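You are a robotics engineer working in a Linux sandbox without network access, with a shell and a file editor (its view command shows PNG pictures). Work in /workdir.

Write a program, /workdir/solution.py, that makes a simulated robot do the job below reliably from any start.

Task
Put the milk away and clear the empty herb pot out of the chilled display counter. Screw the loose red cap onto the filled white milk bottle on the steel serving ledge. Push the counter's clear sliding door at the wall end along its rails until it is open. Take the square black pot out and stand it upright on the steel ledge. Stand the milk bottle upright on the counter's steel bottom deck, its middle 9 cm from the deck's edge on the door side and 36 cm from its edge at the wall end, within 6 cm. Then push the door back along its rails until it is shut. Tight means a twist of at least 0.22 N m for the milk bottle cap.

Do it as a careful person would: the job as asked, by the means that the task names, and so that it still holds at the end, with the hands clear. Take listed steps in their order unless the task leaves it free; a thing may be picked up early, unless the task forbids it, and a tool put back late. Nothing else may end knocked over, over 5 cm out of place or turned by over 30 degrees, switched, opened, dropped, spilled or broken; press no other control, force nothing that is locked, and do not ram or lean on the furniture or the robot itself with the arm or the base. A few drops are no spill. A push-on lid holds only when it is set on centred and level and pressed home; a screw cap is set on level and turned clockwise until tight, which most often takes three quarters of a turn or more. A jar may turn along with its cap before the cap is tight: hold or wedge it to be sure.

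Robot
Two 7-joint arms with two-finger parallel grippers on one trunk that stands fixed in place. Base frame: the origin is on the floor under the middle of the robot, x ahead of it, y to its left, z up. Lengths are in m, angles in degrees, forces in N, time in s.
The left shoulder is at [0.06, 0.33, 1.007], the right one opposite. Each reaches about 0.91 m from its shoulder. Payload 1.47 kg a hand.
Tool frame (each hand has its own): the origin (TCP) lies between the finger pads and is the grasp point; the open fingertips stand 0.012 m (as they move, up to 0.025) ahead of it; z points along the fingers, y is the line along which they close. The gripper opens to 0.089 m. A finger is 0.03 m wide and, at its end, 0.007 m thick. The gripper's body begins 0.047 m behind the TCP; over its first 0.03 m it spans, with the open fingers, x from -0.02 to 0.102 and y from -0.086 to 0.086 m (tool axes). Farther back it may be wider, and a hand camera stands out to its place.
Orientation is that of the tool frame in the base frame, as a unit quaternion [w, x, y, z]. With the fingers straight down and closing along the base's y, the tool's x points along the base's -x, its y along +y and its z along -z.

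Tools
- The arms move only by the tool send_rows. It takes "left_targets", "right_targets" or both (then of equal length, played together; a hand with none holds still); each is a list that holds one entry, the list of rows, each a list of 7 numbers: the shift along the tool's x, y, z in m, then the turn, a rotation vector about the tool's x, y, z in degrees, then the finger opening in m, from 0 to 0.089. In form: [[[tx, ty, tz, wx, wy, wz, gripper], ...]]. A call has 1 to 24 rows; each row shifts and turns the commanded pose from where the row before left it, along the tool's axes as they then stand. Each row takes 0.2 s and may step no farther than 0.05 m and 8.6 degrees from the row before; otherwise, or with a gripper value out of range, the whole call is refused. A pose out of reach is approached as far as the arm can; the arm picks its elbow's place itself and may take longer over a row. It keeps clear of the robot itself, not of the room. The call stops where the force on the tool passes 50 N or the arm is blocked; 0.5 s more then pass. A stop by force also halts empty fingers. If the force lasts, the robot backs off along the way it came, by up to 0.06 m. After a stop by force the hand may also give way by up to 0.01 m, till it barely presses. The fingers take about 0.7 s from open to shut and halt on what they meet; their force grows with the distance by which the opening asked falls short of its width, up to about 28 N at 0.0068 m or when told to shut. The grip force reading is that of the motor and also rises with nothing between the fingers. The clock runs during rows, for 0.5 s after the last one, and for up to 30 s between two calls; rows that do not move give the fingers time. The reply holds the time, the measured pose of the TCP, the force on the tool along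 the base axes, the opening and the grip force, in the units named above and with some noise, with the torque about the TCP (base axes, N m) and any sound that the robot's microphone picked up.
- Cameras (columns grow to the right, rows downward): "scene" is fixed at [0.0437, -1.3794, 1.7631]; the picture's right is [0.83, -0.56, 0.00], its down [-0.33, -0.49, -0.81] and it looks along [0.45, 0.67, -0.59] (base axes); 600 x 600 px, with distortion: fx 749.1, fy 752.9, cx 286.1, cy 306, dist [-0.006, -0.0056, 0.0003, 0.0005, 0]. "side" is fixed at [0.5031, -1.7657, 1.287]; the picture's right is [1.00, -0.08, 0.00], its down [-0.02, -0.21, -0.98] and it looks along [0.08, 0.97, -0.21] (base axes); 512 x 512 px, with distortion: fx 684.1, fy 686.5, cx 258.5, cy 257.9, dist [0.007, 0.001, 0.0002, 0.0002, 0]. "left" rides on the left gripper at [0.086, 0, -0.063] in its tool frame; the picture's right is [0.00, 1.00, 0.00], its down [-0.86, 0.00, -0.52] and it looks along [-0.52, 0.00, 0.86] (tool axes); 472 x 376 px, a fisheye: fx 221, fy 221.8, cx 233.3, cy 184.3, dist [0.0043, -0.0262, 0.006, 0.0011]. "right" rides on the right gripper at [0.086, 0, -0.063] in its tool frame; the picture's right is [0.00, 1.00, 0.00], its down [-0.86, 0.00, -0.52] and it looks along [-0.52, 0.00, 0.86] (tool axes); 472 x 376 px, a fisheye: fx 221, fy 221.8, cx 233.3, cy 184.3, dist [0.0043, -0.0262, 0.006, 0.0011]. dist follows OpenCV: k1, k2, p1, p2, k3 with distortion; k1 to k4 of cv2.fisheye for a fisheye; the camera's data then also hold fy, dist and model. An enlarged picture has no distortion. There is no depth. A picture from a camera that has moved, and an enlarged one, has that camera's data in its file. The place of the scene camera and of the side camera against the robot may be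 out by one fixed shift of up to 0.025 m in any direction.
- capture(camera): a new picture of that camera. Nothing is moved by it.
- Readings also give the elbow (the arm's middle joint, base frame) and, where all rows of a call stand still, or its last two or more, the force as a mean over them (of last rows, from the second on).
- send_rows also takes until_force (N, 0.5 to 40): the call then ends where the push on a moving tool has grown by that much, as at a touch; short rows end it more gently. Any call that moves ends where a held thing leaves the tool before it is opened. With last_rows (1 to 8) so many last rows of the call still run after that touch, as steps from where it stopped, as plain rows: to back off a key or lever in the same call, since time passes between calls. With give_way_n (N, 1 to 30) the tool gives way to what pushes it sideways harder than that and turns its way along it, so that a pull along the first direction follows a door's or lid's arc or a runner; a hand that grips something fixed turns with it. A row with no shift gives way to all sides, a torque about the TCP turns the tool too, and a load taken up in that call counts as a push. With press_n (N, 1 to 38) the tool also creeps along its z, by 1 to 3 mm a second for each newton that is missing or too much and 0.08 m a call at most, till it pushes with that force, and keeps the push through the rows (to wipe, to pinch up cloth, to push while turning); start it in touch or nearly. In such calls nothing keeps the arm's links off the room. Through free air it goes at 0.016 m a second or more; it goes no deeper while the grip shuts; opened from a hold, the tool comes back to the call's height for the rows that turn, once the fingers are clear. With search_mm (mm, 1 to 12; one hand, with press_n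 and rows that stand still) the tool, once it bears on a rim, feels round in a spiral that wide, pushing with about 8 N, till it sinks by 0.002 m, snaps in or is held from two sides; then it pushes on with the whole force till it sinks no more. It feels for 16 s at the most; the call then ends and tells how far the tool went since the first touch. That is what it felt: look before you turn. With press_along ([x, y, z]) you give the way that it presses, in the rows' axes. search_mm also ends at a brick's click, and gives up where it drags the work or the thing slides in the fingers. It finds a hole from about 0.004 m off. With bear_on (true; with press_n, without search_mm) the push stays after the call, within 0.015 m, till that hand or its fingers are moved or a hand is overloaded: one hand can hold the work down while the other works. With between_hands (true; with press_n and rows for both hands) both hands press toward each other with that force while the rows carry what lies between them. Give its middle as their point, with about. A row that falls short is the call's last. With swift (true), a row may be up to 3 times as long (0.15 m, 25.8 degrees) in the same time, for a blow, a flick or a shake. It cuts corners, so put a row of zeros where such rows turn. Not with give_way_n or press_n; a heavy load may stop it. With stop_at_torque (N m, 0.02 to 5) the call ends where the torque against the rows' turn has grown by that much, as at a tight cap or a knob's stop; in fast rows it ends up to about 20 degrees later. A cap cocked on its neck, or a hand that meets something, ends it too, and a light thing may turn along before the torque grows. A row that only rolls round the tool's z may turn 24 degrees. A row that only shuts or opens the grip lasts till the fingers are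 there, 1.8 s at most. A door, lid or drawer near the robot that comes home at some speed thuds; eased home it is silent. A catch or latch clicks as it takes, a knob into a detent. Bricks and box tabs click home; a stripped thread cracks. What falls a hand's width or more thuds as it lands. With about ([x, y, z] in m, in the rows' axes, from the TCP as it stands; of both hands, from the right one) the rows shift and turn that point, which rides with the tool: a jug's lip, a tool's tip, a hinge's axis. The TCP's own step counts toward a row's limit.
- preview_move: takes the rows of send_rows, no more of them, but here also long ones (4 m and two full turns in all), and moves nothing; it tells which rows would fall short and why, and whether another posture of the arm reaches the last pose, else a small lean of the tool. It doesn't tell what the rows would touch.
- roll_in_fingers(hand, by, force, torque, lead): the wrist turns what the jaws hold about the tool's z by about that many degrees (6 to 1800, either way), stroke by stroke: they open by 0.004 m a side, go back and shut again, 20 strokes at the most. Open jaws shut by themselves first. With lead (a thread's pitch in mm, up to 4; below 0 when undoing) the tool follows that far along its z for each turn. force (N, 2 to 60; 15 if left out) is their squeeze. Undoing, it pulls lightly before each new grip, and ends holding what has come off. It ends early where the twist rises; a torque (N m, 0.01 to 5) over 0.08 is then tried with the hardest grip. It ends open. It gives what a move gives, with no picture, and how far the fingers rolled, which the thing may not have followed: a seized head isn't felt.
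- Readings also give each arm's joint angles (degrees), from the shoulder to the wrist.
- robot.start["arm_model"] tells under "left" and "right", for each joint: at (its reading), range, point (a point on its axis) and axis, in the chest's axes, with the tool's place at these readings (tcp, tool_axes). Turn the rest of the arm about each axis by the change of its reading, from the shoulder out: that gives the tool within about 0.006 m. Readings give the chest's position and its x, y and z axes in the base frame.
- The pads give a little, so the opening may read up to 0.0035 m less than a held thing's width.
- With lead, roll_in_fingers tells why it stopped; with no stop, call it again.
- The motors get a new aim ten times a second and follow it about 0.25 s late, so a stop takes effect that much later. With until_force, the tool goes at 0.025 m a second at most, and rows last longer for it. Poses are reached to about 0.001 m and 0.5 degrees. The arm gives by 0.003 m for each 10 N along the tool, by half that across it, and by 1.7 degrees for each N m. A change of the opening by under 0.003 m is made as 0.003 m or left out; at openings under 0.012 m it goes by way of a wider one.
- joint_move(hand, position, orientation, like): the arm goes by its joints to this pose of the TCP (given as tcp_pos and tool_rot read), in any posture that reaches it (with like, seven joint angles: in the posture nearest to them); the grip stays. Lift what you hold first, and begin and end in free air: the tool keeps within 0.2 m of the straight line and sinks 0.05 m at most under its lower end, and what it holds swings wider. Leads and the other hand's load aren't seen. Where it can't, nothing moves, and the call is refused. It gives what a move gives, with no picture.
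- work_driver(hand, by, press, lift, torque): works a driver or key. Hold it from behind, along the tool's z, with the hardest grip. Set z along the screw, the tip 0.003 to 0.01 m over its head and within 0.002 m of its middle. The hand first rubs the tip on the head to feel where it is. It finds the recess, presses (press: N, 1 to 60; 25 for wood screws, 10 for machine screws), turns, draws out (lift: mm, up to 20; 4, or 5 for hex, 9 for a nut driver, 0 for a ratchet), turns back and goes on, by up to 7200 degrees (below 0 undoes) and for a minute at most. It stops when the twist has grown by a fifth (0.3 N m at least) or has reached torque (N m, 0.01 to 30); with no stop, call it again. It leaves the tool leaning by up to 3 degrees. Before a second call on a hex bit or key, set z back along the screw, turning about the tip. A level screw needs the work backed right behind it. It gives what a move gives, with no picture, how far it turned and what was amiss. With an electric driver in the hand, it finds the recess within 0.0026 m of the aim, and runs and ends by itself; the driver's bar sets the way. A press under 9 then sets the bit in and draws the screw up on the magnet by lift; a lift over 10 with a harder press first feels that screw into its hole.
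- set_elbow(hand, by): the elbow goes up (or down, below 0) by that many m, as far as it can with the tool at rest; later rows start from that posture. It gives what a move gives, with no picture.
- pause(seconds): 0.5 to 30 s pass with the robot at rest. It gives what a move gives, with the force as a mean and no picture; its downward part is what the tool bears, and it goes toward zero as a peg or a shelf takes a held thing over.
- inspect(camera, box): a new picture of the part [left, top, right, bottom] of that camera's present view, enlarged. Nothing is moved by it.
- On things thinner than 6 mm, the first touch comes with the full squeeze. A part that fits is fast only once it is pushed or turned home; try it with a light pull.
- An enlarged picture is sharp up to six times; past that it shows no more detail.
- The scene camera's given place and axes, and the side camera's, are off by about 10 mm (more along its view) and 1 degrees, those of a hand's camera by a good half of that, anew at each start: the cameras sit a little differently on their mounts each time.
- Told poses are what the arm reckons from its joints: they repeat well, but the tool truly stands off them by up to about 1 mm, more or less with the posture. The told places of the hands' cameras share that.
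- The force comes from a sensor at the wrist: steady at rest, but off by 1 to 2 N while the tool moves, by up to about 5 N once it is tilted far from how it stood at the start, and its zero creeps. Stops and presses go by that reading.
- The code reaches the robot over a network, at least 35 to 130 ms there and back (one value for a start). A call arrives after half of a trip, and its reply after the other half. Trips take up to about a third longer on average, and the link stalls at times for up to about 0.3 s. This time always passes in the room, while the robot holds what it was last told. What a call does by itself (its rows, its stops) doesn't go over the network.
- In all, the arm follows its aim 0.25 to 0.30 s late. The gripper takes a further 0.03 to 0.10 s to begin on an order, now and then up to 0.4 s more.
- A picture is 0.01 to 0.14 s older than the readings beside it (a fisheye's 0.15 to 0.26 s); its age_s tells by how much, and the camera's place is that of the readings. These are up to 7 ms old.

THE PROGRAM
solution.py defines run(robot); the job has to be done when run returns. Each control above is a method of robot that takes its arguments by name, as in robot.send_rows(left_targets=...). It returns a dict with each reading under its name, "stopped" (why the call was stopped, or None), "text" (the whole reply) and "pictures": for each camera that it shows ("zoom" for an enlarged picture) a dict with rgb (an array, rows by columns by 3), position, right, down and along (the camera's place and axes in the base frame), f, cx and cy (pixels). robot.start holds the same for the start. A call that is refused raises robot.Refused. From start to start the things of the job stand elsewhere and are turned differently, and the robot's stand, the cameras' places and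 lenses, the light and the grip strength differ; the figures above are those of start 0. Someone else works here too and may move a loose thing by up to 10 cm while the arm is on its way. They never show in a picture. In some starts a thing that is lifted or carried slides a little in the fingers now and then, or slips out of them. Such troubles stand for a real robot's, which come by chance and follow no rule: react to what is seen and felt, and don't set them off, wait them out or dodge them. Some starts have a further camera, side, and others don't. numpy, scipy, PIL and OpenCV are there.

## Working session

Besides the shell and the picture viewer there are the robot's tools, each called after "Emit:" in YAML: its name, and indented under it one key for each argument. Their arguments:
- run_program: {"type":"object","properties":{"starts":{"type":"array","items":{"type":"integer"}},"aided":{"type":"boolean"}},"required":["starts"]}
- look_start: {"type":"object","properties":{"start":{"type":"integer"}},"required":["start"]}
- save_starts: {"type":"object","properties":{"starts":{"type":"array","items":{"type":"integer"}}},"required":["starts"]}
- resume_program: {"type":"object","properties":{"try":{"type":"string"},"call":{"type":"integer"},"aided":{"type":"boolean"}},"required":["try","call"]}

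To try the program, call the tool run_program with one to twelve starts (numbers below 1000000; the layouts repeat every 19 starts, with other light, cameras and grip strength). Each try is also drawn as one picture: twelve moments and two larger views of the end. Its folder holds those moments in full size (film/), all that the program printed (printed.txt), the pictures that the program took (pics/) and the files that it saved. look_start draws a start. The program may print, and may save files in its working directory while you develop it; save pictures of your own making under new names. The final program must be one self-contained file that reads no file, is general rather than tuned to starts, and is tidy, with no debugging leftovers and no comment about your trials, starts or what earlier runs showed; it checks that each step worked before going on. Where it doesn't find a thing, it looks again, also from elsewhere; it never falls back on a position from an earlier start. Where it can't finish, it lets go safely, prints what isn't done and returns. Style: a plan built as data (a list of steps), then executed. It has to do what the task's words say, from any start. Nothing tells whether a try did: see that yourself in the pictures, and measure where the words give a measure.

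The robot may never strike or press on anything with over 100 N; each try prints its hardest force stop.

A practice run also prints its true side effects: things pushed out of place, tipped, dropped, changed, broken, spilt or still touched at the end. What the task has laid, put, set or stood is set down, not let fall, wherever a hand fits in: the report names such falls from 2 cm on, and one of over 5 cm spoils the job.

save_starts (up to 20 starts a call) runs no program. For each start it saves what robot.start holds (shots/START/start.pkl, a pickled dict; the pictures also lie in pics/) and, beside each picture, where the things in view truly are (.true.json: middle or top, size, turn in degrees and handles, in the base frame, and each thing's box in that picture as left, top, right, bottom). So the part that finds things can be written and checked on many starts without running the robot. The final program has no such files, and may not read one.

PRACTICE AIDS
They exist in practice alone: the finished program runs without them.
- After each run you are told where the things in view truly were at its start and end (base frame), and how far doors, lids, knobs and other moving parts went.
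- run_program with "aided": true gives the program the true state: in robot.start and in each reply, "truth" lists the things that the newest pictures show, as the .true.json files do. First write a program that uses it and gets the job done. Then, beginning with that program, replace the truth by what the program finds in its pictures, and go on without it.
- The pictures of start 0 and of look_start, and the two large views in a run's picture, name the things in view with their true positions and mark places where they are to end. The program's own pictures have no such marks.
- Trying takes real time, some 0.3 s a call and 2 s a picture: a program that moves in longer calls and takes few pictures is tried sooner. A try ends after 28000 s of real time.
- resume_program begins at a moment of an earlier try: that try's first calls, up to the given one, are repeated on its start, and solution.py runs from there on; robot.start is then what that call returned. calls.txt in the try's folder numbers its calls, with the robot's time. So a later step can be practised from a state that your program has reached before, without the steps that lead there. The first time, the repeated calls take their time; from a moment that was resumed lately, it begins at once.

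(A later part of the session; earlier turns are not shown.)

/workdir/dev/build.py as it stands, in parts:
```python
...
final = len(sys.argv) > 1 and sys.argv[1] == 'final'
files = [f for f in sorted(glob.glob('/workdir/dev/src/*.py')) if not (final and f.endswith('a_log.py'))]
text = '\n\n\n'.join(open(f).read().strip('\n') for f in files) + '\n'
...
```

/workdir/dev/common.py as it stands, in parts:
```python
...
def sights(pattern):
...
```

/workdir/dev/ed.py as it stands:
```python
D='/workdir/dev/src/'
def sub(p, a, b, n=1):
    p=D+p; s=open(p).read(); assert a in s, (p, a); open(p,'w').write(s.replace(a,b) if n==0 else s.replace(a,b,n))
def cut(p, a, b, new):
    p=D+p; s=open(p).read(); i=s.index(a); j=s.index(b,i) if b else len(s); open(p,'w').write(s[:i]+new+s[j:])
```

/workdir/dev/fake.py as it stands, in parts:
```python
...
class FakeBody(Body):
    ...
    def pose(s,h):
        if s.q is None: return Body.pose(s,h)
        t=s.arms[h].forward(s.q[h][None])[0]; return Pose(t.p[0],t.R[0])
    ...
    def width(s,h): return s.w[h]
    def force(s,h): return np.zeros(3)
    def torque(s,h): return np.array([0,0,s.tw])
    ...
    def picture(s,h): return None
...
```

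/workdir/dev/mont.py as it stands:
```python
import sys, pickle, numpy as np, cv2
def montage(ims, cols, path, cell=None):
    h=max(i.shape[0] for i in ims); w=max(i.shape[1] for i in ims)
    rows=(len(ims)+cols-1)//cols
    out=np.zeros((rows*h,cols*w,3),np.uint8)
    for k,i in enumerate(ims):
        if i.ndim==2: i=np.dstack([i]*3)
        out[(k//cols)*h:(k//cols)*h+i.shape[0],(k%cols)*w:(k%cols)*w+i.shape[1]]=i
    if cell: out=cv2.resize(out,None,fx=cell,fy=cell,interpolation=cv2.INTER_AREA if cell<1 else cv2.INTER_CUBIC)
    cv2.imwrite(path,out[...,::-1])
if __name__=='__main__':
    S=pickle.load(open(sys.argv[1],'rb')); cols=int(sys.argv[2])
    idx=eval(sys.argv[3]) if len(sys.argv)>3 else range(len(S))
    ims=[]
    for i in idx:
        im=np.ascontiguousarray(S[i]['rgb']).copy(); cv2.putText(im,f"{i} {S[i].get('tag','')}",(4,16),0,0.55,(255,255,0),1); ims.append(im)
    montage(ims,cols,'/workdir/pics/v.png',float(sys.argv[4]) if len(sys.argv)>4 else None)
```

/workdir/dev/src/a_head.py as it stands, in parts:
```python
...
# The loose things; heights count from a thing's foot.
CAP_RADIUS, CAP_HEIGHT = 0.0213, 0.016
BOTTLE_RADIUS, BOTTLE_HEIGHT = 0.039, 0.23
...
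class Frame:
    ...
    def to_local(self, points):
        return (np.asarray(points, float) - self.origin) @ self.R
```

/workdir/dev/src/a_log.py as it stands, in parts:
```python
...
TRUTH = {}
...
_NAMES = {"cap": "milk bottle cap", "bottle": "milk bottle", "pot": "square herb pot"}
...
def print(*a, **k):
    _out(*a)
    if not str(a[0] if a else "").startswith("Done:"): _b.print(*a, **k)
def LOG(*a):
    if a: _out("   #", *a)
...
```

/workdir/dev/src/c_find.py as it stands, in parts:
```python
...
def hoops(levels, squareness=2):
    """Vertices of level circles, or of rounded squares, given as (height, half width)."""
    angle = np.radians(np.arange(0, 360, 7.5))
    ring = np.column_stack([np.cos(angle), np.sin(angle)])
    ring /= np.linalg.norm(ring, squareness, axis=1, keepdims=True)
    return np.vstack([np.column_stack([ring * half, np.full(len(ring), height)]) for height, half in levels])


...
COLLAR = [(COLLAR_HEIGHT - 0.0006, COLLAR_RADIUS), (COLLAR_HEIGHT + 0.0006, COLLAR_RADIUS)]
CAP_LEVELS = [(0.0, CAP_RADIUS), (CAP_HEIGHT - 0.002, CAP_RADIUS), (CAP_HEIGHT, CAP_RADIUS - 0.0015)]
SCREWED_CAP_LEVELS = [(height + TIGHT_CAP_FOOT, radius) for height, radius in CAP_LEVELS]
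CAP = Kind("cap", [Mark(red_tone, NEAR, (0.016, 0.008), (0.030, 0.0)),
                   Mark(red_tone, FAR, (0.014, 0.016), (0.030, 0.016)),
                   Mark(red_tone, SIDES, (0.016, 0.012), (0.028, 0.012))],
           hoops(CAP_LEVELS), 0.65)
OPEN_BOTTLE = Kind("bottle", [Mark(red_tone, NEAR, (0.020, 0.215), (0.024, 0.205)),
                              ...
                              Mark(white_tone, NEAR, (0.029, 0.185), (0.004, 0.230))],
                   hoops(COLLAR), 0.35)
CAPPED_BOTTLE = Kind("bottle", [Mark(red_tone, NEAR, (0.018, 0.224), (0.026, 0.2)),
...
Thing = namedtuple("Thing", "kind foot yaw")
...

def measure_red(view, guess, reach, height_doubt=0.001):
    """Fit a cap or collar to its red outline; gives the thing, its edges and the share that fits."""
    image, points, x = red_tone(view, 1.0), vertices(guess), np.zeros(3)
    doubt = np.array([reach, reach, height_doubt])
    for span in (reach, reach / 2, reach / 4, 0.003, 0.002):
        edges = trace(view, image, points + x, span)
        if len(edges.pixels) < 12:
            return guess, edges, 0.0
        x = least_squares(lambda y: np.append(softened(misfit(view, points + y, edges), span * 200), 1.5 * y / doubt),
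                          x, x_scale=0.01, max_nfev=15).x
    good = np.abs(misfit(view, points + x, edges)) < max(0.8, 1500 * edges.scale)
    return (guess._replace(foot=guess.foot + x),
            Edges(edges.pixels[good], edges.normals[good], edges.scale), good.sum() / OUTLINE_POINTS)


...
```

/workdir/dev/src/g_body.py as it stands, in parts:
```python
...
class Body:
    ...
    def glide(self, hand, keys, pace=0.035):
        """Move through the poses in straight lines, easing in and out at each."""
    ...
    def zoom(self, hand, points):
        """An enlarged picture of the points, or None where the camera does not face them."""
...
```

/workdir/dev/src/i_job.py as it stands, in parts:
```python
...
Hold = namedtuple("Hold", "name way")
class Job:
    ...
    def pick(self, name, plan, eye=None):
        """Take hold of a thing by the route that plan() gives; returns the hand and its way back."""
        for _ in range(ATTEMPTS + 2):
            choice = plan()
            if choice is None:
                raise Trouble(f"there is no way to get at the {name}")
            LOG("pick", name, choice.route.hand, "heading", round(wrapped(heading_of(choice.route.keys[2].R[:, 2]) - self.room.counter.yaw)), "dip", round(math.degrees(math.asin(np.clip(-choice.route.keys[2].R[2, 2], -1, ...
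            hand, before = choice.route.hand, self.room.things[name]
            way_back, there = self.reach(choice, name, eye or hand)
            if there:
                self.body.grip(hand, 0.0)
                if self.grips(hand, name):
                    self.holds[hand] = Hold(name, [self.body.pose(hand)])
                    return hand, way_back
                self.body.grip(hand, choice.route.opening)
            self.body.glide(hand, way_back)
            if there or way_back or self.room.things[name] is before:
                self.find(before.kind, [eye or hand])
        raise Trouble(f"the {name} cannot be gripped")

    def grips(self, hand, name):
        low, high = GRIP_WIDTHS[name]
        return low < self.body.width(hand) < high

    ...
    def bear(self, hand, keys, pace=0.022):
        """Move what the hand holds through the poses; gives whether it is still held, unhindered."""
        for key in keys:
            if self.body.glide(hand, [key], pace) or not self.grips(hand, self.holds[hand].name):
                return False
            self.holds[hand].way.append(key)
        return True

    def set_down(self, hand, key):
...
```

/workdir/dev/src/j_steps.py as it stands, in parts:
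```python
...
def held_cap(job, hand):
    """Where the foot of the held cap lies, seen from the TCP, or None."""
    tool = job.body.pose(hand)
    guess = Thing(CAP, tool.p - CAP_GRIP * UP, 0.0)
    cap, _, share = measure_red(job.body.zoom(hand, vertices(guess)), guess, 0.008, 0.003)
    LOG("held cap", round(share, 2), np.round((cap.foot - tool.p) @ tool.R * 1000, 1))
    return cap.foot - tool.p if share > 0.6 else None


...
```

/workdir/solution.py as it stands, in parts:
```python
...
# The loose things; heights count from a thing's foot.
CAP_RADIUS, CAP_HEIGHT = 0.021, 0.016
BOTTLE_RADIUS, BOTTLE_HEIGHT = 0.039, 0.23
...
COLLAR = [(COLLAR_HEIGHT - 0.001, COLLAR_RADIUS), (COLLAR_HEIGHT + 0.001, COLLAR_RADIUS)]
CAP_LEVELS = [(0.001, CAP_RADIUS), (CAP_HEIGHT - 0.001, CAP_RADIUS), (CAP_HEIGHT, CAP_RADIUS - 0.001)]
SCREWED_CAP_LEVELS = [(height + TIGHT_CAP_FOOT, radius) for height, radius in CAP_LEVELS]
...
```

View /workdir/pics/v.png

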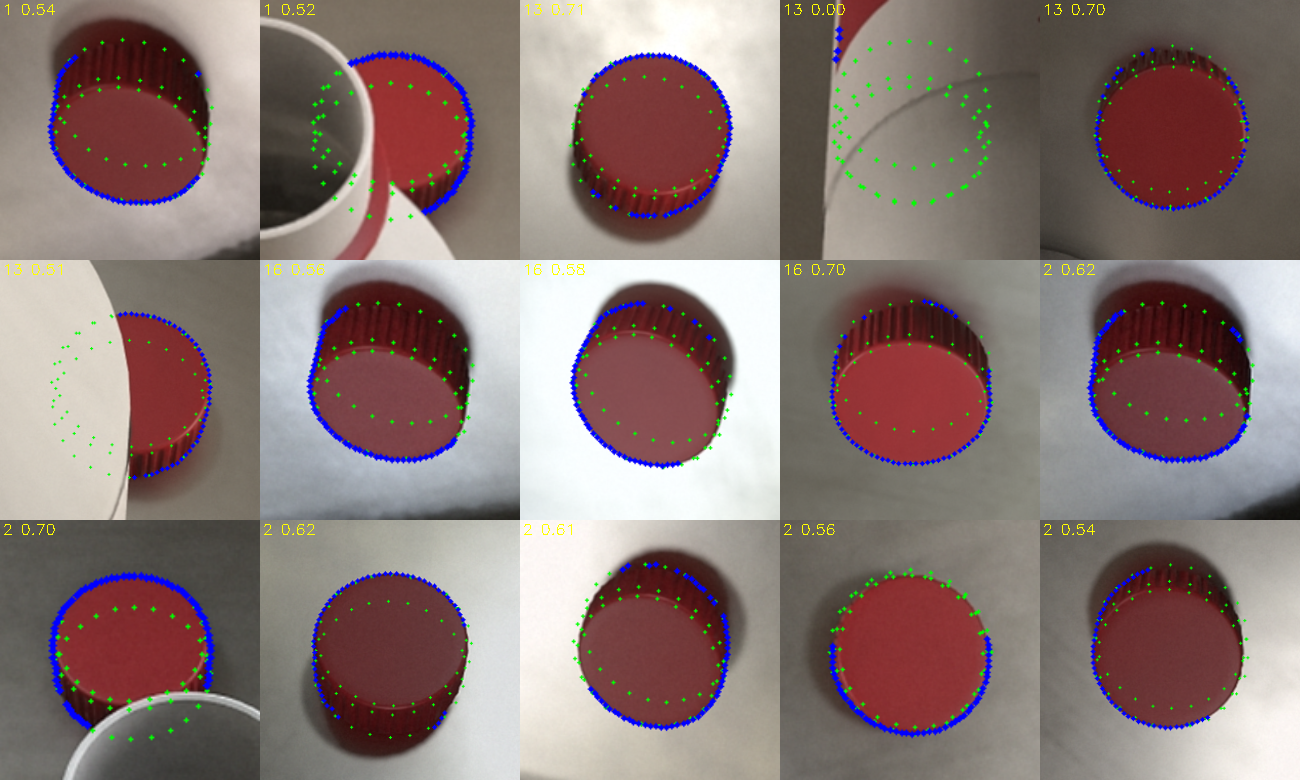

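```bash
cd /workdir/dev; cat > t19.py <<'E'
from common import *
import common
S=sights(sys.argv[1]); seen=set(); T=[]
for s in S:
    if s['kind'] is not CAP or s['true']['tilt']>3 or abs(s['foot'][2]-.71)>0.002: continue
    key=(s['run'],tuple(s['view'].p.round(2)))
    if np.linalg.norm(s['guess'][0]-s['foot'])>0.025 or key in seen: continue
    seen.add(key); T.append(s)
for name,lv in (('old',[(.001,.021),(.015,.021),(.016,.020)]),('sharp',[(0,.021),(.015,.021),(.016,.020)]),('ribs',[(0,.0213),(.014,.0213),(.016,.020)]),('ribs2',[(0.0,.0213),(.013,.0213),(.015,.021),(.016,.020)]),('small',[(.001,.0208),(.015,.0208),(.016,.020)])):
  for doubt in (.001,.004):
    K=CAP._replace(vertices=hoops(lv)); sh=[]; er=[]
    for s in T:
        t,e,x=measure_red(s['view'],Thing(K,s['guess'][0],0),0.012,doubt); sh.append(x)
        if s['cal']: er.append((t.foot-s['foot'])*1000)
    er=np.array(er); print(name,doubt,'share',np.percentile(sh,[10,25,50,75]).round(2),'err',np.linalg.norm(er[:,:2],axis=1).round(1),'z',er[:,2].mean().round(1))
E
python t19.py '009*'
```

```text
old 0.001 share [0.53 0.73 0.8  0.88] err [1.3 3.2 1.1 2.1 0.2 1.7 1.3 1.1 3.1 1.4 1.7 0.4 0.5] z 0.1
old 0.004 share [0.6  0.77 0.81 0.87] err [1.3 2.6 1.2 2.1 0.2 1.4 1.3 1.  3.  1.4 1.4 0.3 0.1] z 0.2
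sharp 0.001 share [0.51 0.68 0.78 0.87] err [1.3 3.3 1.2 2.2 0.2 1.7 1.2 1.2 3.1 1.3 1.7 0.3 0.6] z 0.1
sharp 0.004 share [0.55 0.76 0.8  0.89] err [1.3 2.6 1.4 2.2 0.4 1.4 1.2 1.  3.  1.3 1.4 0.4 0.2] z -0.0
ribs 0.001 share [0.52 0.61 0.76 0.82] err [1.2 3.6 1.4 2.6 0.4 2.1 1.2 1.4 3.  1.2 1.9 0.2 1.1] z -0.1
ribs 0.004 share [0.53 0.72 0.8  0.87] err [1.4 3.2 1.9 2.9 1.1 2.  1.4 1.3 2.8 1.3 1.6 0.9 1. ] z -1.1
ribs2 0.001 share [0.53 0.6  0.74 0.81] err [1.2 3.4 1.3 2.5 0.3 1.9 1.2 1.2 3.  1.2 1.8 0.3 0.9] z -0.1
ribs2 0.004 share [0.54 0.71 0.78 0.86] err [1.4 3.  1.9 2.8 0.9 1.8 1.3 1.1 2.8 1.3 1.5 0.8 0.8] z -1.0
small 0.001 share [0.57 0.75 0.81 0.88] err [1.3 3.3 1.2 2.  0.2 1.7 1.3 1.1 3.1 1.4 1.8 0.4 0.5] z 0.3
small 0.004 share [0.62 0.77 0.82 0.89] err [1.5 2.4 0.9 1.6 0.5 1.4 1.4 1.2 3.  1.6 1.5 0.6 0.7] z 1.5
```

```bash
cd /workdir/dev; cat > /tmp/e.py <<'E'
import sys; sys.path.insert(0,'/workdir/dev')
from ed import *
sub('a_head.py','CAP_RADIUS, CAP_HEIGHT = 0.0213, 0.016','CAP_RADIUS, CAP_HEIGHT = 0.021, 0.016')
sub('c_find.py','(CAP_HEIGHT - 0.002, CAP_RADIUS), (CAP_HEIGHT, CAP_RADIUS - 0.0015)]','(CAP_HEIGHT - 0.001, CAP_RADIUS), (CAP_HEIGHT, CAP_RADIUS - 0.001)]')
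sub('c_find.py','height_doubt=0.001','height_doubt=0.002')
sub('c_find.py','hoops(CAP_LEVELS), 0.65)','hoops(CAP_LEVELS), 0.48)')
sub('c_find.py','hoops(COLLAR), 0.35)','hoops(COLLAR), 0.33)')
sub('j_steps.py','guess, 0.008, 0.003)','guess, 0.008, 0.001)')
sub('i_job.py','''            if self.body.glide(hand, [key], pace) or not self.grips(hand, self.holds[hand].name):
                return False
''','''            if self.body.glide(hand, [key], pace) or not self.grips(hand, self.holds[hand].name):
                LOG(*HELD(self, hand))
                return False
            LOG(*HELD(self, hand))
''')
sub('i_job.py','''                    self.holds[hand] = Hold(name, [self.body.pose(hand)])
''','''                    self.holds[hand] = Hold(name, [self.body.pose(hand)])
                    LOG(*HELD(self, hand))
''')
open(D+'a_log.py','a').write('''def HELD(job, hand):
    import pickle
    if "truth" not in job.body.readings: return ()
    name = job.holds[hand].name
    TRUTH.pop(_NAMES[name], None)
    view = job.body.picture(hand); tool = job.body.pose(hand); t = TRUTH.get(_NAMES[name])
    d = dict(view.__dict__); d["rgb"] = cv2.imencode(".png", d["rgb"])[1]; d["told"] = tuple(d["told"])
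    with open("held.pkl", "ab") as f: pickle.dump(dict(view=d, name=name, tool=tuple(tool), true=t, way=[tuple(k) for k in job.holds[hand].way], thing=tuple(job.room.things[name])[1:], force=job.body.force(hand), torque=job.body.torque(hand), width=job.body.width(hand)), f)
    return ("HELD", name, "none") if t is None else ("HELD", name, np.round((t["centre"] - tool.p) @ tool.R * 1000).astype(int), "tilt", t["tilt"], "at", np.round(job.room.counter.to_local(t["centre"]), 3))
''')
E
python /tmp/e.py; cd ..; python dev/build.py
```

```text
1617 lines
```

Emit:
run_program:
  starts: [1,2,3,4,5,6,7,8,9,10,13,16]
  aided: true

```text
start 1: the program ran to its end; ended at 134 s after 91 calls; force stops 0; side effects: none; picture: runs/010_start1/film.png
truly, at the start (base frame, m): milk bottle middle [0.628, -0.067, 0.825], turned -71.0 degrees; wall end sliding door middle [0.824, 0.051, 0.964], slid to 0.0 (shut 0.0, open 0.54); square herb pot middle [0.871, 0.176, 0.755], turned 11.0 degrees; steel serving ledge top [0.605, -0.263, 0.71], turned 0.0 degrees; display counter deck top [0.98, -0.263, 0.68], turned 0.0 degrees
truly, at the end (base frame, m): milk bottle middle [0.627, -0.067, 0.825], turned -72.0 degrees; wall end sliding door middle [0.824, 0.051, 0.964], slid to 0.0 (shut 0.0, open 0.54); square herb pot middle [0.871, 0.176, 0.755], turned 11.0 degrees; steel serving ledge top [0.605, -0.263, 0.71], turned 0.0 degrees; display counter deck top [0.98, -0.263, 0.68], turned 0.0 degrees; milk bottle cap middle [0.601, -0.201, 0.718], turned 0.0 degrees; small flatbread sandwich middle [1.003, 0.073, 0.954]; aisle end sliding door middle [0.81, -0.576, 0.971], slid to 0.0 (shut 0.0, open 0.54); dessert pot lid middle [0.88, -0.52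, 0.733], turned -60.0 degrees
truly, parts that move: wall end sliding door slides from 0 (shut) to 540 (open) mm: 0 at the start, 0 to 0 on the way, 0 at the end; aisle end sliding door slides from 0 (shut) to 540 (open) mm: 0 at the start, 0 to 0 on the way, 0 at the end
Stopped: the cap does not go onto the neck.
Not done: screw the cap onto the milk bottle; push the door open; stand the herb pot on the ledge; stand the milk on the deck; push the door shut; take the hands clear

start 2: the program ran to its end; ended at 389 s after 233 calls; force stops 0; side effects: none; picture: runs/010_start2/film.png
truly, at the start (base frame, m): milk bottle middle [0.533, -0.072, 0.825], turned -45.0 degrees; wall end sliding door middle [0.774, 0.001, 0.964], slid to 0.0 (shut 0.0, open 0.54); square herb pot middle [0.761, -0.06, 0.755], turned -164.0 degrees; steel serving ledge top [0.555, -0.312, 0.71], turned 0.0 degrees; display counter deck top [0.93, -0.312, 0.68], turned 0.0 degrees; milk bottle cap middle [0.55, -0.25, 0.718], turned 0.0 degrees
truly, at the end (base frame, m): milk bottle middle [0.802, -0.084, 0.795], turned -44.0 degrees; wall end sliding door middle [0.774, 0.001, 0.964], slid to -0.0 (shut 0.0, open 0.54); square herb pot middle [0.555, 0.212, 0.785], turned -154.0 degrees; steel serving ledge top [0.555, -0.312, 0.71], turned 0.0 degrees; display counter deck top [0.93, -0.312, 0.68], turned 0.0 degrees
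truly, parts that move: wall end sliding door slides from 0 (shut) to 540 (open) mm: 0 at the start, 0 to 539.5 on the way, -0 at the end; aisle end sliding door slides from 0 (shut) to 540 (open) mm: 0 at the start, 0 to 0 on the way, 0 at the end; swing stopper turns from 0 (shut) to 125 (open) degrees: 116.4 at the start, 116.4 to 116.4 on the way, 116.4 at the end; swing stopper turns from 0 (shut) to 125 (open) degrees: 115.4 at the start, 115.4 to 115.4 on the way, 115.4 at the end; swing stopper turns from 0 (shut) to 125 (open) degrees: 120.4 at the start, 120.4 to 120.4 on the way, 120.4 at the end; swing stopper turns from 0 (shut) to 125 (open) degrees: 116.4 at the start, 116.4 to 116.4 on the way, 116.4 at the end

start 3: the program ran to its end; ended at 360 s after 226 calls; force stops 0; side effects: none; picture: runs/010_start3/film.png
truly, at the start (base frame, m): milk bottle middle [0.542, -0.038, 0.825], turned -1.0 degrees; wall end sliding door middle [0.774, 0.001, 0.964], slid to 0.0 (shut 0.0, open 0.54); square herb pot middle [0.805, -0.03, 0.755], turned -137.0 degrees; steel serving ledge top [0.555, -0.312, 0.71], turned 0.0 degrees; display counter deck top [0.93, -0.312, 0.68], turned 0.0 degrees
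truly, at the end (base frame, m): milk bottle middle [0.808, -0.084, 0.795], turned -1.0 degrees; wall end sliding door middle [0.774, 0.001, 0.964], slid to -0.0 (shut 0.0, open 0.54); square herb pot middle [0.553, 0.21, 0.785], turned -147.0 degrees; steel serving ledge top [0.555, -0.312, 0.71], turned 0.0 degrees; display counter deck top [0.93, -0.312, 0.68], turned 0.0 degrees
truly, parts that move: wall end sliding door slides from 0 (shut) to 540 (open) mm: 0 at the start, 0 to 539.5 on the way, -0 at the end; aisle end sliding door slides from 0 (shut) to 540 (open) mm: 0 at the start, 0 to 0 on the way, 0 at the end; swing stopper turns from 0 (shut) to 125 (open) degrees: 116.4 at the start, 116.4 to 116.4 on the way, 116.4 at the end; swing stopper turns from 0 (shut) to 125 (open) degrees: 115.4 at the start, 115.4 to 115.4 on the way, 115.4 at the end; swing stopper turns from 0 (shut) to 125 (open) degrees: 120.4 at the start, 120.4 to 120.4 on the way, 120.4 at the end; swing stopper turns from 0 (shut) to 125 (open) degrees: 116.4 at the start, 116.4 to 116.4 on the way, 116.4 at the end

start 4: the program ran to its end; ended at 331 s after 211 calls; force stops 0; side effects: none; picture: runs/010_start4/film.png
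truly, at the start (base frame, m): milk bottle middle [0.536, -0.118, 0.825], turned 163.0 degrees; wall end sliding door middle [0.774, -0.049, 0.964], slid to 0.0 (shut 0.0, open 0.54); square herb pot middle [0.798, -0.147, 0.755], turned -176.0 degrees; steel serving ledge top [0.555, -0.363, 0.71], turned 0.0 degrees; display counter deck top [0.93, -0.363, 0.68], turned 0.0 degrees
truly, at the end (base frame, m): milk bottle middle [0.809, -0.137, 0.795], turned -148.0 degrees; wall end sliding door middle [0.774, -0.049, 0.964], slid to -0.0 (shut 0.0, open 0.54); square herb pot middle [0.555, 0.164, 0.785], turned -154.0 degrees; steel serving ledge top [0.555, -0.363, 0.71], turned 0.0 degrees; display counter deck top [0.93, -0.363, 0.68], turned 0.0 degrees; plastic tub middle [0.656, 0.665, 1.022], turned 62.0 degrees
truly, parts that move: wall end sliding door slides from 0 (shut) to 540 (open) mm: 0 at the start, 0 to 539.5 on the way, -0 at the end; aisle end sliding door slides from 0 (shut) to 540 (open) mm: 0 at the start, 0 to 0 on the way, 0 at the end; swing stopper turns from 0 (shut) to 125 (open) degrees: 116.4 at the start, 116.4 to 116.4 on the way, 116.4 at the end; swing stopper turns from 0 (shut) to 125 (open) degrees: 115.4 at the start, 115.4 to 115.4 on the way, 115.4 at the end; swing stopper turns from 0 (shut) to 125 (open) degrees: 120.4 at the start, 120.4 to 120.4 on the way, 120.4 at the end

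start 5: the program ran to its end; ended at 310 s after 203 calls; force stops 0; side effects: none; picture: runs/010_start5/film.png
truly, at the start (base frame, m): milk bottle middle [0.583, -0.031, 0.825], turned -6.0 degrees; wall end sliding door middle [0.774, 0.051, 0.964], slid to 0.0 (shut 0.0, open 0.54); square herb pot middle [0.841, 0.127, 0.755], turned 178.0 degrees; steel serving ledge top [0.555, -0.263, 0.71], turned 0.0 degrees; display counter deck top [0.93, -0.263, 0.68], turned 0.0 degrees
truly, at the end (base frame, m): milk bottle middle [0.801, -0.034, 0.795], turned -6.0 degrees; wall end sliding door middle [0.774, 0.051, 0.964], slid to -0.0 (shut 0.0, open 0.54); square herb pot middle [0.556, 0.263, 0.785], turned 178.0 degrees; steel serving ledge top [0.555, -0.263, 0.71], turned 0.0 degrees; display counter deck top [0.93, -0.263, 0.68], turned 0.0 degrees
truly, parts that move: wall end sliding door slides from 0 (shut) to 540 (open) mm: 0 at the start, 0 to 539.5 on the way, -0 at the end; aisle end sliding door slides from 0 (shut) to 540 (open) mm: 0 at the start, 0 to 0 on the way, 0 at the end; swing stopper turns from 0 (shut) to 125 (open) degrees: 116.4 at the start, 116.4 to 116.4 on the way, 116.4 at the end; swing stopper turns from 0 (shut) to 125 (open) degrees: 115.4 at the start, 115.4 to 115.4 on the way, 115.4 at the end

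start 6: the program ran to its end; ended at 22 s after 24 calls; force stops 0; side effects: none; picture: runs/010_start6/film.png
truly, at the start (base frame, m): milk bottle middle [0.572, -0.088, 0.825], turned -1.0 degrees; wall end sliding door middle [0.774, -0.049, 0.964], slid to 0.0 (shut 0.0, open 0.54); square herb pot middle [0.76, -0.146, 0.755], turned -101.0 degrees; steel serving ledge top [0.555, -0.363, 0.71], turned 0.0 degrees; display counter deck top [0.93, -0.363, 0.68], turned 0.0 degrees
truly, at the end (base frame, m): milk bottle middle [0.572, -0.088, 0.825], turned -1.0 degrees; wall end sliding door middle [0.774, -0.049, 0.964], slid to 0.0 (shut 0.0, open 0.54); square herb pot middle [0.76, -0.146, 0.755], turned -101.0 degrees; steel serving ledge top [0.555, -0.363, 0.71], turned 0.0 degrees; display counter deck top [0.93, -0.363, 0.68], turned 0.0 degrees; milk bottle cap middle [0.55, -0.3, 0.718], turned 0.0 degrees
truly, parts that move: wall end sliding door slides from 0 (shut) to 540 (open) mm: 0 at the start, 0 to 0 on the way, 0 at the end
Stopped: the left arm does not get to its place.
Not done: find the cap and the bottle; screw the cap onto the milk bottle; push the door open; stand the herb pot on the ledge; stand the milk on the deck; push the door shut; take the hands clear

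start 7: the program ran to its end; ended at 368 s after 236 calls; force stops 0; side effects: none; picture: runs/010_start7/film.png
truly, at the start (base frame, m): milk bottle middle [0.623, -0.154, 0.825], turned -58.0 degrees; wall end sliding door middle [0.824, -0.049, 0.964], slid to 0.0 (shut 0.0, open 0.54); square herb pot middle [0.803, 0.204, 0.755], turned 148.0 degrees; steel serving ledge top [0.605, -0.363, 0.71], turned 0.0 degrees; milk bottle cap middle [0.6, -0.3, 0.718], turned 0.0 degrees
truly, at the end (base frame, m): milk bottle middle [0.852, -0.133, 0.795], turned -50.0 degrees; wall end sliding door middle [0.824, -0.049, 0.964], slid to -0.0 (shut 0.0, open 0.54); square herb pot middle [0.602, 0.162, 0.785], turned 148.0 degrees; steel serving ledge top [0.605, -0.363, 0.71], turned 0.0 degrees; display counter deck top [0.98, -0.363, 0.68], turned 0.0 degrees
truly, parts that move: wall end sliding door slides from 0 (shut) to 540 (open) mm: 0 at the start, 0 to 539.5 on the way, -0 at the end; aisle end sliding door slides from 0 (shut) to 540 (open) mm: 0 at the start, 0 to 0 on the way, 0 at the end; swing stopper turns from 0 (shut) to 125 (open) degrees: 116.4 at the start, 116.4 to 116.4 on the way, 116.4 at the end; swing stopper turns from 0 (shut) to 125 (open) degrees: 115.4 at the start, 115.4 to 115.4 on the way, 115.4 at the end; swing stopper turns from 0 (shut) to 125 (open) degrees: 120.4 at the start, 120.4 to 120.4 on the way, 120.4 at the end

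start 8: the program ran to its end; ended at 359 s after 227 calls; force stops 0; side effects: none; picture: runs/010_start8/film.png
truly, at the start (base frame, m): milk bottle middle [0.575, -0.098, 0.825], turned 110.0 degrees; wall end sliding door middle [0.774, 0.001, 0.964], slid to 0.0 (shut 0.0, open 0.54); square herb pot middle [0.869, 0.021, 0.755], turned -141.0 degrees; steel serving ledge top [0.555, -0.312, 0.71], turned 0.0 degrees; display counter deck top [0.93, -0.312, 0.68], turned 0.0 degrees; milk bottle cap middle [0.55, -0.25, 0.718], turned 0.0 degrees
truly, at the end (base frame, m): milk bottle middle [0.809, -0.085, 0.795], turned 110.0 degrees; wall end sliding door middle [0.774, 0.001, 0.964], slid to -0.0 (shut 0.0, open 0.54); square herb pot middle [0.552, 0.216, 0.785], turned -140.0 degrees; steel serving ledge top [0.555, -0.312, 0.71], turned 0.0 degrees; display counter deck top [0.93, -0.312, 0.68], turned 0.0 degrees
truly, parts that move: wall end sliding door slides from 0 (shut) to 540 (open) mm: 0 at the start, 0 to 539.5 on the way, -0 at the end; aisle end sliding door slides from 0 (shut) to 540 (open) mm: 0 at the start, 0 to 0 on the way, 0 at the end; swing stopper turns from 0 (shut) to 125 (open) degrees: 120.4 at the start, 120.4 to 120.4 on the way, 120.4 at the end

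start 9: the program ran to its end; ended at 358 s after 227 calls; force stops 0; side effects: none; picture: runs/010_start9/film.png
truly, at the start (base frame, m): milk bottle middle [0.57, 0.023, 0.825], turned -150.0 degrees; wall end sliding door middle [0.774, 0.051, 0.964], slid to 0.0 (shut 0.0, open 0.54); square herb pot middle [0.768, -0.095, 0.755], turned -159.0 degrees; steel serving ledge top [0.555, -0.263, 0.71], turned 0.0 degrees; display counter deck top [0.93, -0.263, 0.68], turned 0.0 degrees; milk bottle cap middle [0.55, -0.2, 0.718], turned 0.0 degrees
truly, at the end (base frame, m): milk bottle middle [0.802, -0.031, 0.795], turned -122.0 degrees; wall end sliding door middle [0.774, 0.051, 0.964], slid to -0.0 (shut 0.0, open 0.54); square herb pot middle [0.553, 0.263, 0.785], turned -142.0 degrees; steel serving ledge top [0.555, -0.263, 0.71], turned 0.0 degrees; display counter deck top [0.93, -0.263, 0.68], turned 0.0 degrees
truly, parts that move: wall end sliding door slides from 0 (shut) to 540 (open) mm: 0 at the start, 0 to 539.5 on the way, -0 at the end; aisle end sliding door slides from 0 (shut) to 540 (open) mm: 0 at the start, 0 to 0 on the way, 0 at the end; swing stopper turns from 0 (shut) to 125 (open) degrees: 116.4 at the start, 116.4 to 116.4 on the way, 116.4 at the end; swing stopper turns from 0 (shut) to 125 (open) degrees: 116.4 at the start, 116.4 to 116.4 on the way, 116.4 at the end; swing stopper turns from 0 (shut) to 125 (open) degrees: 115.4 at the start, 115.4 to 115.4 on the way, 115.4 at the end; swing stopper turns from 0 (shut) to 125 (open) degrees: 120.4 at the start, 120.4 to 120.4 on the way, 120.4 at the end

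start 10: the program ran to its end; ended at 290 s after 193 calls; force stops 0; side effects: none; picture: runs/010_start10/film.png
truly, at the start (base frame, m): milk bottle middle [0.535, -0.099, 0.825], turned 152.0 degrees; wall end sliding door middle [0.774, 0.051, 0.964], slid to 0.0 (shut 0.0, open 0.54); square herb pot middle [0.839, 0.171, 0.755], turned -69.0 degrees; steel serving ledge top [0.555, -0.263, 0.71], turned 0.0 degrees; display counter deck top [0.93, -0.263, 0.68], turned 0.0 degrees; milk bottle cap middle [0.55, -0.2, 0.718], turned 0.0 degrees
truly, at the end (base frame, m): milk bottle middle [0.801, -0.033, 0.795], turned 153.0 degrees; wall end sliding door middle [0.774, 0.051, 0.964], slid to -0.0 (shut 0.0, open 0.54); square herb pot middle [0.562, 0.198, 0.785], turned -60.0 degrees; steel serving ledge top [0.555, -0.263, 0.71], turned 0.0 degrees; display counter deck top [0.93, -0.263, 0.68], turned 0.0 degrees
truly, parts that move: wall end sliding door slides from 0 (shut) to 540 (open) mm: 0 at the start, 0 to 539.5 on the way, -0 at the end; aisle end sliding door slides from 0 (shut) to 540 (open) mm: 0 at the start, 0 to 0 on the way, 0 at the end; counter power switch turns from -10 (shut) to 10 (open) degrees: 10 at the start, 10 to 10 on the way, 10 at the end; counter light switch turns from -10 (shut) to 10 (open) degrees: 10 at the start, 10 to 10 on the way, 10 at the end; swing stopper turns from 0 (shut) to 125 (open) degrees: 116.4 at the start, 116.4 to 116.4 on the way, 116.4 at the end; swing stopper turns from 0 (shut) to 125 (open) degrees: 115.4 at the start, 115.4 to 115.4 on the way, 115.4 at the end; swing stopper turns from 0 (shut) to 125 (open) degrees: 120.4 at the start, 120.4 to 120.4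 on the way, 120.4 at the end

start 13: the program ran to its end; ended at 402 s after 259 calls; force stops 0; side effects: none; picture: runs/010_start13/film.png
truly, at the start (base frame, m): milk bottle middle [0.538, 0.238, 0.825], turned -157.0 degrees; wall end sliding door middle [0.582, 0.513, 0.964], slid to 0.0 (shut 0.0, open 0.54); square herb pot middle [0.685, 0.597, 0.755], turned -48.0 degrees; steel serving ledge top [0.649, 0.136, 0.71], turned 45.0 degrees; display counter deck top [0.914, 0.401, 0.68], turned 45.0 degrees; small flatbread sandwich middle [0.693, 0.654, 0.954]; steel sandwich tray middle [0.674, 0.776, 0.947], turned 48.0 degrees
truly, at the end (base frame, m): milk bottle middle [0.663, 0.48, 0.795], turned 170.0 degrees; wall end sliding door middle [0.582, 0.513, 0.964], slid to -0.0 (shut 0.0, open 0.54); square herb pot middle [0.706, 0.075, 0.785], turned -112.0 degrees; steel serving ledge top [0.649, 0.136, 0.71], turned 45.0 degrees; display counter deck top [0.914, 0.401, 0.68], turned 45.0 degrees; milk bottle cap middle [0.663, 0.48, 0.905], turned 78.0 degrees
truly, parts that move: wall end sliding door slides from 0 (shut) to 540 (open) mm: 0 at the start, 0 to 539.5 on the way, -0 at the end; aisle end sliding door slides from 0 (shut) to 540 (open) mm: 0 at the start, 0 to 0 on the way, 0 at the end; swing stopper turns from 0 (shut) to 125 (open) degrees: 116.4 at the start, 116.4 to 116.4 on the way, 116.4 at the end; swing stopper turns from 0 (shut) to 125 (open) degrees: 115.4 at the start, 115.4 to 115.4 on the way, 115.4 at the end; swing stopper turns from 0 (shut) to 125 (open) degrees: 120.4 at the start, 120.4 to 120.4 on the way, 120.4 at the end

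start 16: the program ran to its end; ended at 357 s after 249 calls; force stops 0; side effects: black pot tipped; picture: runs/010_start16/film.png
truly, at the start (base frame, m): milk bottle middle [0.556, -0.04, 0.825], turned -110.0 degrees; wall end sliding door middle [0.774, 0.001, 0.964], slid to 0.0 (shut 0.0, open 0.54); square herb pot middle [0.843, 0.247, 0.755], turned 141.0 degrees; steel serving ledge top [0.555, -0.312, 0.71], turned 0.0 degrees; display counter deck top [0.93, -0.312, 0.68], turned 0.0 degrees
truly, at the end (base frame, m): milk bottle middle [0.558, -0.181, 0.825], turned -110.0 degrees; wall end sliding door middle [0.774, -0.538, 0.964], slid to 0.5395 (shut 0.0, open 0.54); square herb pot middle [0.58, 0.252, 0.76], turned 84.0 degrees; steel serving ledge top [0.555, -0.312, 0.71], turned 0.0 degrees; display counter deck top [0.93, -0.312, 0.68], turned 0.0 degrees; milk bottle cap middle [0.558, -0.181, 0.935], turned 98.0 degrees
truly, parts that move: wall end sliding door slides from 0 (shut) to 540 (open) mm: 0 at the start, 0 to 539.5 on the way, 539.5 at the end; aisle end sliding door slides from 0 (shut) to 540 (open) mm: 0 at the start, 0 to 0 on the way, 0 at the end; swing stopper turns from 0 (shut) to 125 (open) degrees: 116.4 at the start, 116.4 to 116.4 on the way, 116.4 at the end; swing stopper turns from 0 (shut) to 125 (open) degrees: 115.4 at the start, 115.4 to 115.4 on the way, 115.4 at the end; swing stopper turns from 0 (shut) to 125 (open) degrees: 115.4 at the start, 115.4 to 115.4 on the way, 115.4 at the end; swing stopper turns from 0 (shut) to 125 (open) degrees: 120.4 at the start, 120.4 to 120.4 on the way, 120.4 at the end
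Stopped: the pot is not to be seen standing anywhere.
Not done: stand the herb pot on the ledge; stand the milk on the deck; push the door shut; take the hands clear
```

```bash
cd /workdir; cat > dev/ev.py <<'E'
"""events of a batch: python dev/ev.py 010"""
import glob,re,sys,numpy as np
for d in sorted(glob.glob(f'/workdir/runs/{sys.argv[1]}*'),key=lambda d:int(d.split('start')[-1])):
    out=[]; last=None; t=0
    for l in open(d+'/log.txt'):
        m=re.match(r'\s+([\d.]+) [lr] ',l)
        if m:
            t=m.group(1)
            if 'left the tool' in l or 'blocked' in l or 'passe' in l or 'slid' in l: out.append(f'{t} '+l.split(']')[-1].strip()[:90])
        m=re.search(r'HELD (\w+) \[(.*?)\] tilt (\d+) at (.*)',l)
        if m:
            o=np.array(m.group(2).split(),float); ti=int(m.group(3))
            if last and last[0]==m.group(1) and (np.abs(o-last[1]).max()>2.5 or abs(ti-last[2])>2): out.append(f'{t} SLID {m.group(1)} {(o-last[1]).astype(int)} tilt {last[2]}->{ti} at {m.group(4)}')
            last=(m.group(1),o,ti)
        if '# pick' in l: last=None
        if re.search(r'held cap|# seat|# turned|Stopped|make room|refused',l): out.append(re.sub(r'\s+',' ',l.strip(' #\n'))[:80])
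    print(d.split('/')[-1],' | '.join(out))
E
python dev/ev.py 010; tail -12 runs/010_start6/log.txt | cut -c1-220; grep -h "TRUE" runs/010_start{1,16}/log.txt | head -30 | cut -c1-120
```

```text
010_start1 held cap 0.53 [-0.8 -1.3 24.3] | Stopped: the cap does not go onto the neck.
010_start2 held cap 0.9 [ 0.2 -0.7 24.4] | seat [ 0.5 -0.5 221.9] | turned 274.6306482209433 twist 0.59 sunk 2.8
010_start3 held cap 0.92 [-1. -1. 25.1] | seat [ 0.8 -0.4 220.6] | turned 271.21472035425484 twist 0.49 sunk 2.7
010_start4 held cap 0.96 [-0.6 -0. 25.1] | seat [ 0.8 -0.7 221. ] | turned 272.52509969512045 twist 0.57 sunk 2.7 | make room 4.473496729814696 0.8871664795351539
010_start5 held cap 0.88 [-0.8 -1.6 24.7] | seat [ 0.5 -0.5 222. ] | turned 274.60260103301283 twist 0.61 sunk 3.3
010_start6 refused it found no way there; nothing moved | refused it found no way there; nothing moved | refused it found no way there; nothing moved | refused it found no way there; nothing moved | Stopped: the left arm does not get to its place.
010_start7 held cap 0.8 [-0.7 -0.8 24.1] | seat [ 1.000e-01 -8.000e-01 2.237e+02] | turned 278.2510061105764 twist 0.51 sunk 6.2
010_start8 held cap 0.88 [-0.2 -0.8 24.7] | seat [ 2.000e-01 -3.000e-01 2.212e+02] | turned 271.6472743987055 twist 0.54 sunk 2.9
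010_start9 held cap 0.93 [-0.8 -4.2 25. ] | seat [ 0.3 -1.1 220.7] | turned 274.3524280685017 twist 0.56 sunk 2.7 | make room None 1.3555121057861994
010_start10 held cap 0.94 [-0.2 -1.8 25.5] | seat [-2.000e-01 2.000e-01 2.209e+02] | turned 276.46916178521303 twist 0.43 sunk 5.6 | 206.0 SLID pot [-1  0  3] tilt 1->3 at [ 0.23  -0.178  0.784]
010_start13 make room [] 0.28061190437572703 | held cap 0.93 [-1. -0. 24.3] | seat [ 1.000e-01 -7.000e-01 2.212e+02] | turned 273.7172061882828 twist 0.75 sunk 3.6 | make room None 4.359508590866396
010_start16 held cap 0.88 [-0.1 -1.3 24.5] | seat [ 0.8 -0.7 221.4] | turned 274.4406807455684 twist 0.58 sunk 3.1 | make room None 2.105619804263812 | 264.0 SLID pot [-7 -1  1] tilt 0->0 at [ 0.354 -0.073  0.755] | 268.0 SLID pot [-14   1  11] tilt 1->1 at [ 0.233 -0.103  0.76 ] | 272.4 SLID pot [17 -2 41] tilt 1->37 at [ 0.123 -0.074  0.813] | 273.9 SLID pot [16  0 15] tilt 37->55 at [ 0.124 -0.064  0.801] | Stopped: the pot is not to be seen standing anywhere.
   # sight left cap 1.0 [ 0.0531 -0.5689  0.7096] 0 err [0.2 0.1]
   # sight left bottle 0.62 [ 0.0724 -0.3558  0.7102] 0 err [-3.1  1.3]
     16.1 l joint n0  p[0.3554 -0.0544 0.8251] F[-0.2 0.0 0.2] T[0.0 -0.05 0.01] w0.0888 q[47 20 1 115 14 55 -37] off-like 1 
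     18.0 l joint n0  p[0.2132 -0.1475 0.8277] F[0.2 -0.1 0.2] T[0.0 0.02 0.0] w0.0888 q[60 24 14 108 -10 60 13] off-like 0 
   # refused it found no way there; nothing moved
     19.9 l joint n0  p[0.2907 -0.2091 0.8812] F[-0.2 -0.3 0.0] T[0.05 -0.03 0.01] w0.0888 q[70 29 6 95 -32 63 58] off-like 0 
   # refused it found no way there; nothing moved
     21.3 l joint n0  p[0.3224 -0.2437 0.924] F[-0.8 0.1 -0.8] T[-0.01 -0.18 -0.02] w0.0888 q[75 31 3 88 -44 65 81] off-like 0 
   # refused it found no way there; nothing moved
   # refused it found no way there; nothing moved
Stopped: the left arm does not get to its place.
Not done: find the cap and the bottle; screw the cap onto the milk bottle; push the door open; stand the herb pot on the ledge; stand the milk on the deck; push the door shut; take the hands clear
   # TRUE milk bottle cap [0.599, -0.201, 0.718] -> [0.598, -0.202, 0.994] t 68.1
   # TRUE milk bottle cap [0.598, -0.202, 0.994] -> [0.626, -0.066, 0.993] t 70.6
   # TRUE milk bottle cap [0.626, -0.066, 0.994] -> [0.599, -0.201, 0.993] t 92.9
   # TRUE milk bottle cap [0.599, -0.201, 0.993] -> [0.599, -0.2, 0.946] t 98.4
   # TRUE milk bottle cap [0.599, -0.2, 0.946] -> [0.599, -0.201, 0.897] t 103.8
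   # TRUE milk bottle cap [0.599, -0.201, 0.897] -> [0.6, -0.201, 0.849] t 109.3
   # TRUE milk bottle cap [0.6, -0.201, 0.849] -> [0.6, -0.201, 0.803] t 114.5
   # TRUE milk bottle cap [0.6, -0.201, 0.803] -> [0.6, -0.201, 0.757] t 119.7
   # TRUE milk bottle cap [0.6, -0.201, 0.757] -> [0.601, -0.201, 0.718] t 124.8
   # TRUE milk bottle cap [0.55, -0.25, 0.718] -> [0.549, -0.252, 0.993] t 66.7
   # TRUE milk bottle cap [0.549, -0.252, 0.993] -> [0.555, -0.039, 0.993] t 70.0
   # TRUE milk bottle cap [0.555, -0.04, 0.993] -> [0.555, -0.04, 0.951] t 90.4
   # TRUE milk bottle cap [0.555, -0.04, 0.951] -> [0.556, -0.04, 0.938] t 93.0
   # TRUE milk bottle [0.557, -0.039, 0.831] -> [0.558, -0.181, 0.834] t 223.7
   # TRUE milk bottle cap [0.558, -0.039, 0.941] -> [0.558, -0.181, 0.944] t 223.7
   # TRUE milk bottle [0.558, -0.181, 0.834] -> [0.558, -0.181, 0.825] t 225.8
   # TRUE square herb pot [0.843, 0.248, 0.755] -> [0.83, 0.244, 0.755] t 265.3
   # TRUE square herb pot [0.83, 0.244, 0.755] -> [0.722, 0.217, 0.76] t 268.0
   # TRUE square herb pot [0.722, 0.218, 0.76] -> [0.722, 0.218, 0.796] t 269.5
   # TRUE square herb pot [0.722, 0.218, 0.796] -> [0.612, 0.247, 0.813] t 272.4
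   # TRUE square herb pot [0.612, 0.247, 0.813] -> [0.612, 0.257, 0.801] t 273.9
   # TRUE square herb pot [0.612, 0.257, 0.801] -> [0.603, 0.258, 0.802] t 275.1
   # TRUE square herb pot [0.606, 0.26, 0.795] -> [0.58, 0.252, 0.76] t 278.8
```

```bash
cd /workdir; awk '/pick pot/{p=1} p' runs/010_start16/log.txt | grep -v "joint n0" | cut -c1-200 | head -42; python - <<'E'
import cv2,glob,numpy as np,pickle
ims=[]
with open('runs/010_start16/held.pkl','rb') as h:
    while True:
        try: s=pickle.load(h)
        except EOFError: break
        if s['name']=='pot': ims.append(cv2.imdecode(s['view']['rgb'],1)[...,::-1])
ims=ims[:5]+[cv2.imread(sorted(glob.glob('runs/010_start1/pics/*zoom.png'))[-1])[48:424]]
cv2.imwrite('pics/v.png',np.vstack([np.hstack(ims[:3]),np.hstack(ims[3:6])]))
E
```

```text
   # pick pot left heading 43 dip 2 clearance 0.025 cost 1.31 [38, 84, -40, 54, -69, 50, 133]
     251.0 l send_ n3  p[0.7268 0.1383 0.8436] F[-0.1 -0.1 0.1] T[-0.03 0.0 0.0] w0.0888 q[61 66 -39 82 -69 59 137] 
     252.0 l send_ n2  p[0.7268 0.1383 0.8435] F[0.0 0.0 0.1] T[-0.03 0.0 0.0] w0.0888 q[61 66 -39 82 -69 59 137] 
   # sight left pot 0.77 [ 0.3544 -0.0764  0.68  ] 50 err [-0.1 -2.5]
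     257.1 l send_ n21 until_f=4.5 p[0.7917 0.1961 0.7898] F[-0.1 0.0 -0.2] T[0.01 -0.04 0.0] w0.0888 q[49 78 -39 67 -69 54 138] 
   # sight left pot 0.71 [ 0.3535 -0.0747  0.68  ] 56 err [-0.9 -0.7]
     261.0 l send_ n15 until_f=4.5 p[0.8415 0.2453 0.7878] F[-0.1 -0.2 -0.1] T[-0.01 -0.02 0.01] w0.0888 q[38 84 -40 54 -69 51 134] 
     262.4 l send_ n3  p[0.8417 0.2452 0.7881] F[-0.1 -0.3 -0.1] T[0.02 -0.02 0.01] w0.0699 q[38 84 -40 54 -69 51 134] 
   # HELD pot [-33   0   3] tilt 0 at [ 0.354 -0.074  0.755]
   # carry pot to [ 0.065 -0.11   0.71 ] clearance 0.027 cost 0.49 [98, 38, -37, 125, -61, 78, 150]
     264.0 l send_ n2  p[0.842 0.2455 0.7954] F[-0.1 -0.2 0.0] T[0.0 -0.02 0.02] w0.0699 q[39 83 -41 56 -69 50 134] 
   # HELD pot [-40  -1   4] tilt 0 at [ 0.354 -0.073  0.755]
   # TRUE square herb pot [0.843, 0.248, 0.755] -> [0.83, 0.244, 0.755] t 265.3
     265.3 l send_ n3  p[0.8287 0.2416 0.7958] F[1.4 0.4 2.5] T[0.0 -0.05 0.0] w0.0693 q[42 81 -41 61 -70 50 136] 
   # HELD pot [-41  -1   4] tilt 1 at [ 0.341 -0.077  0.755]
   # TRUE square herb pot [0.83, 0.244, 0.755] -> [0.722, 0.217, 0.76] t 268.0
     268.0 l send_ n10  p[0.7125 0.209 0.8157] F[0.0 0.0 -1.4] T[-0.02 0.0 0.01] w0.0693 q[62 65 -43 94 -74 52 147] 
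   # HELD pot [-55   0  15] tilt 1 at [ 0.233 -0.103  0.76 ]
   # TRUE square herb pot [0.722, 0.218, 0.76] -> [0.722, 0.218, 0.796] t 269.5
     269.5 l send_ n4  p[0.7132 0.2105 0.8518] F[0.0 0.1 -1.5] T[-0.01 -0.01 0.0] w0.0693 q[63 60 -45 96 -75 51 145] 
   # HELD pot [-55   1  14] tilt 1 at [ 0.233 -0.103  0.796]
   # TRUE square herb pot [0.722, 0.218, 0.796] -> [0.612, 0.247, 0.813] t 272.4
     272.4 l send_ n11  p[0.5738 0.2088 0.8528] F[0.8 -0.2 0.7] T[0.04 -0.15 -0.03] w0.0676 q[82 47 -45 123 -77 60 156] 
   # HELD pot [-38  -1  55] tilt 37 at [ 0.123 -0.074  0.813]
   # TRUE square herb pot [0.612, 0.247, 0.813] -> [0.612, 0.257, 0.801] t 273.9
     273.9 l send_ n4  p[0.5628 0.2086 0.8248] F[0.5 0.0 0.2] T[0.05 -0.09 -0.05] w0.0676 q[81 50 -43 123 -76 59 159] 
   # HELD pot [-22  -1  70] tilt 55 at [ 0.124 -0.064  0.801]
   # TRUE square herb pot [0.612, 0.257, 0.801] -> [0.603, 0.258, 0.802] t 275.1
     275.1 l send_ n2  p[0.553 0.2098 0.8249] F[1.0 -0.1 -0.5] T[0.0 -0.11 -0.08] w0.0676 q[82 49 -43 125 -76 59 159] 
   # HELD pot [-20  -1  70] tilt 56 at [ 0.115 -0.063  0.802]
     277.2 l send_ n7 until_f=4.0 p[0.5532 0.2095 0.8129] F[0.9 0.2 -0.2] T[0.02 -0.08 -0.1] w0.0676 q[82 51 -42 123 -75 59 160] 
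   # TRUE square herb pot [0.606, 0.26, 0.795] -> [0.58, 0.252, 0.76] t 278.8
     278.8 l send_ n3  p[0.5534 0.2093 0.8126] F[0.0 -0.1 -0.1] T[-0.01 -0.03 0.02] w0.0888 q[81 51 -42 123 -75 60 160] 
     280.4 l send_ n5  p[0.499 0.158 0.8201] F[0.1 0.0 -0.1] T[0.0 -0.03 0.01] w0.0888 q[89 48 -38 124 -67 67 157] 
     282.2 l send_ n6  p[0.4405 0.1027 0.874] F[0.1 0.0 0.0] T[-0.01 -0.02 0.01] w0.0888 q[98 38 -36 125 -61 78 150] 
   # sight left pot 0.18 [ 0.0769 -0.0918  0.71  ] 87 err [-14.6 -23.3]
   # spot pot [0.27]
   # spot pot [0.33 0.3  0.28]
   # sight left pot 0.18 [ 0.4401 -0.0325  0.68  ] 1 err [348.6  36.6]
   # sight left pot 0.17 [ 0.3962 -0.0369  0.68  ] 21 err [304.6  32.1]
   # sight left pot 0.34 [ 0.4301 -0.2587  0.68  ] 85 err [ 338.9 -189.6]
     299.9 r send_ n2  p[0.3771 0.2107 1.0013] F[-0.1 -0.1 -0.6] T[0.01 -0.06 0.02] w0.0888 q[66 21 3 91 -36 61 -95] 
```

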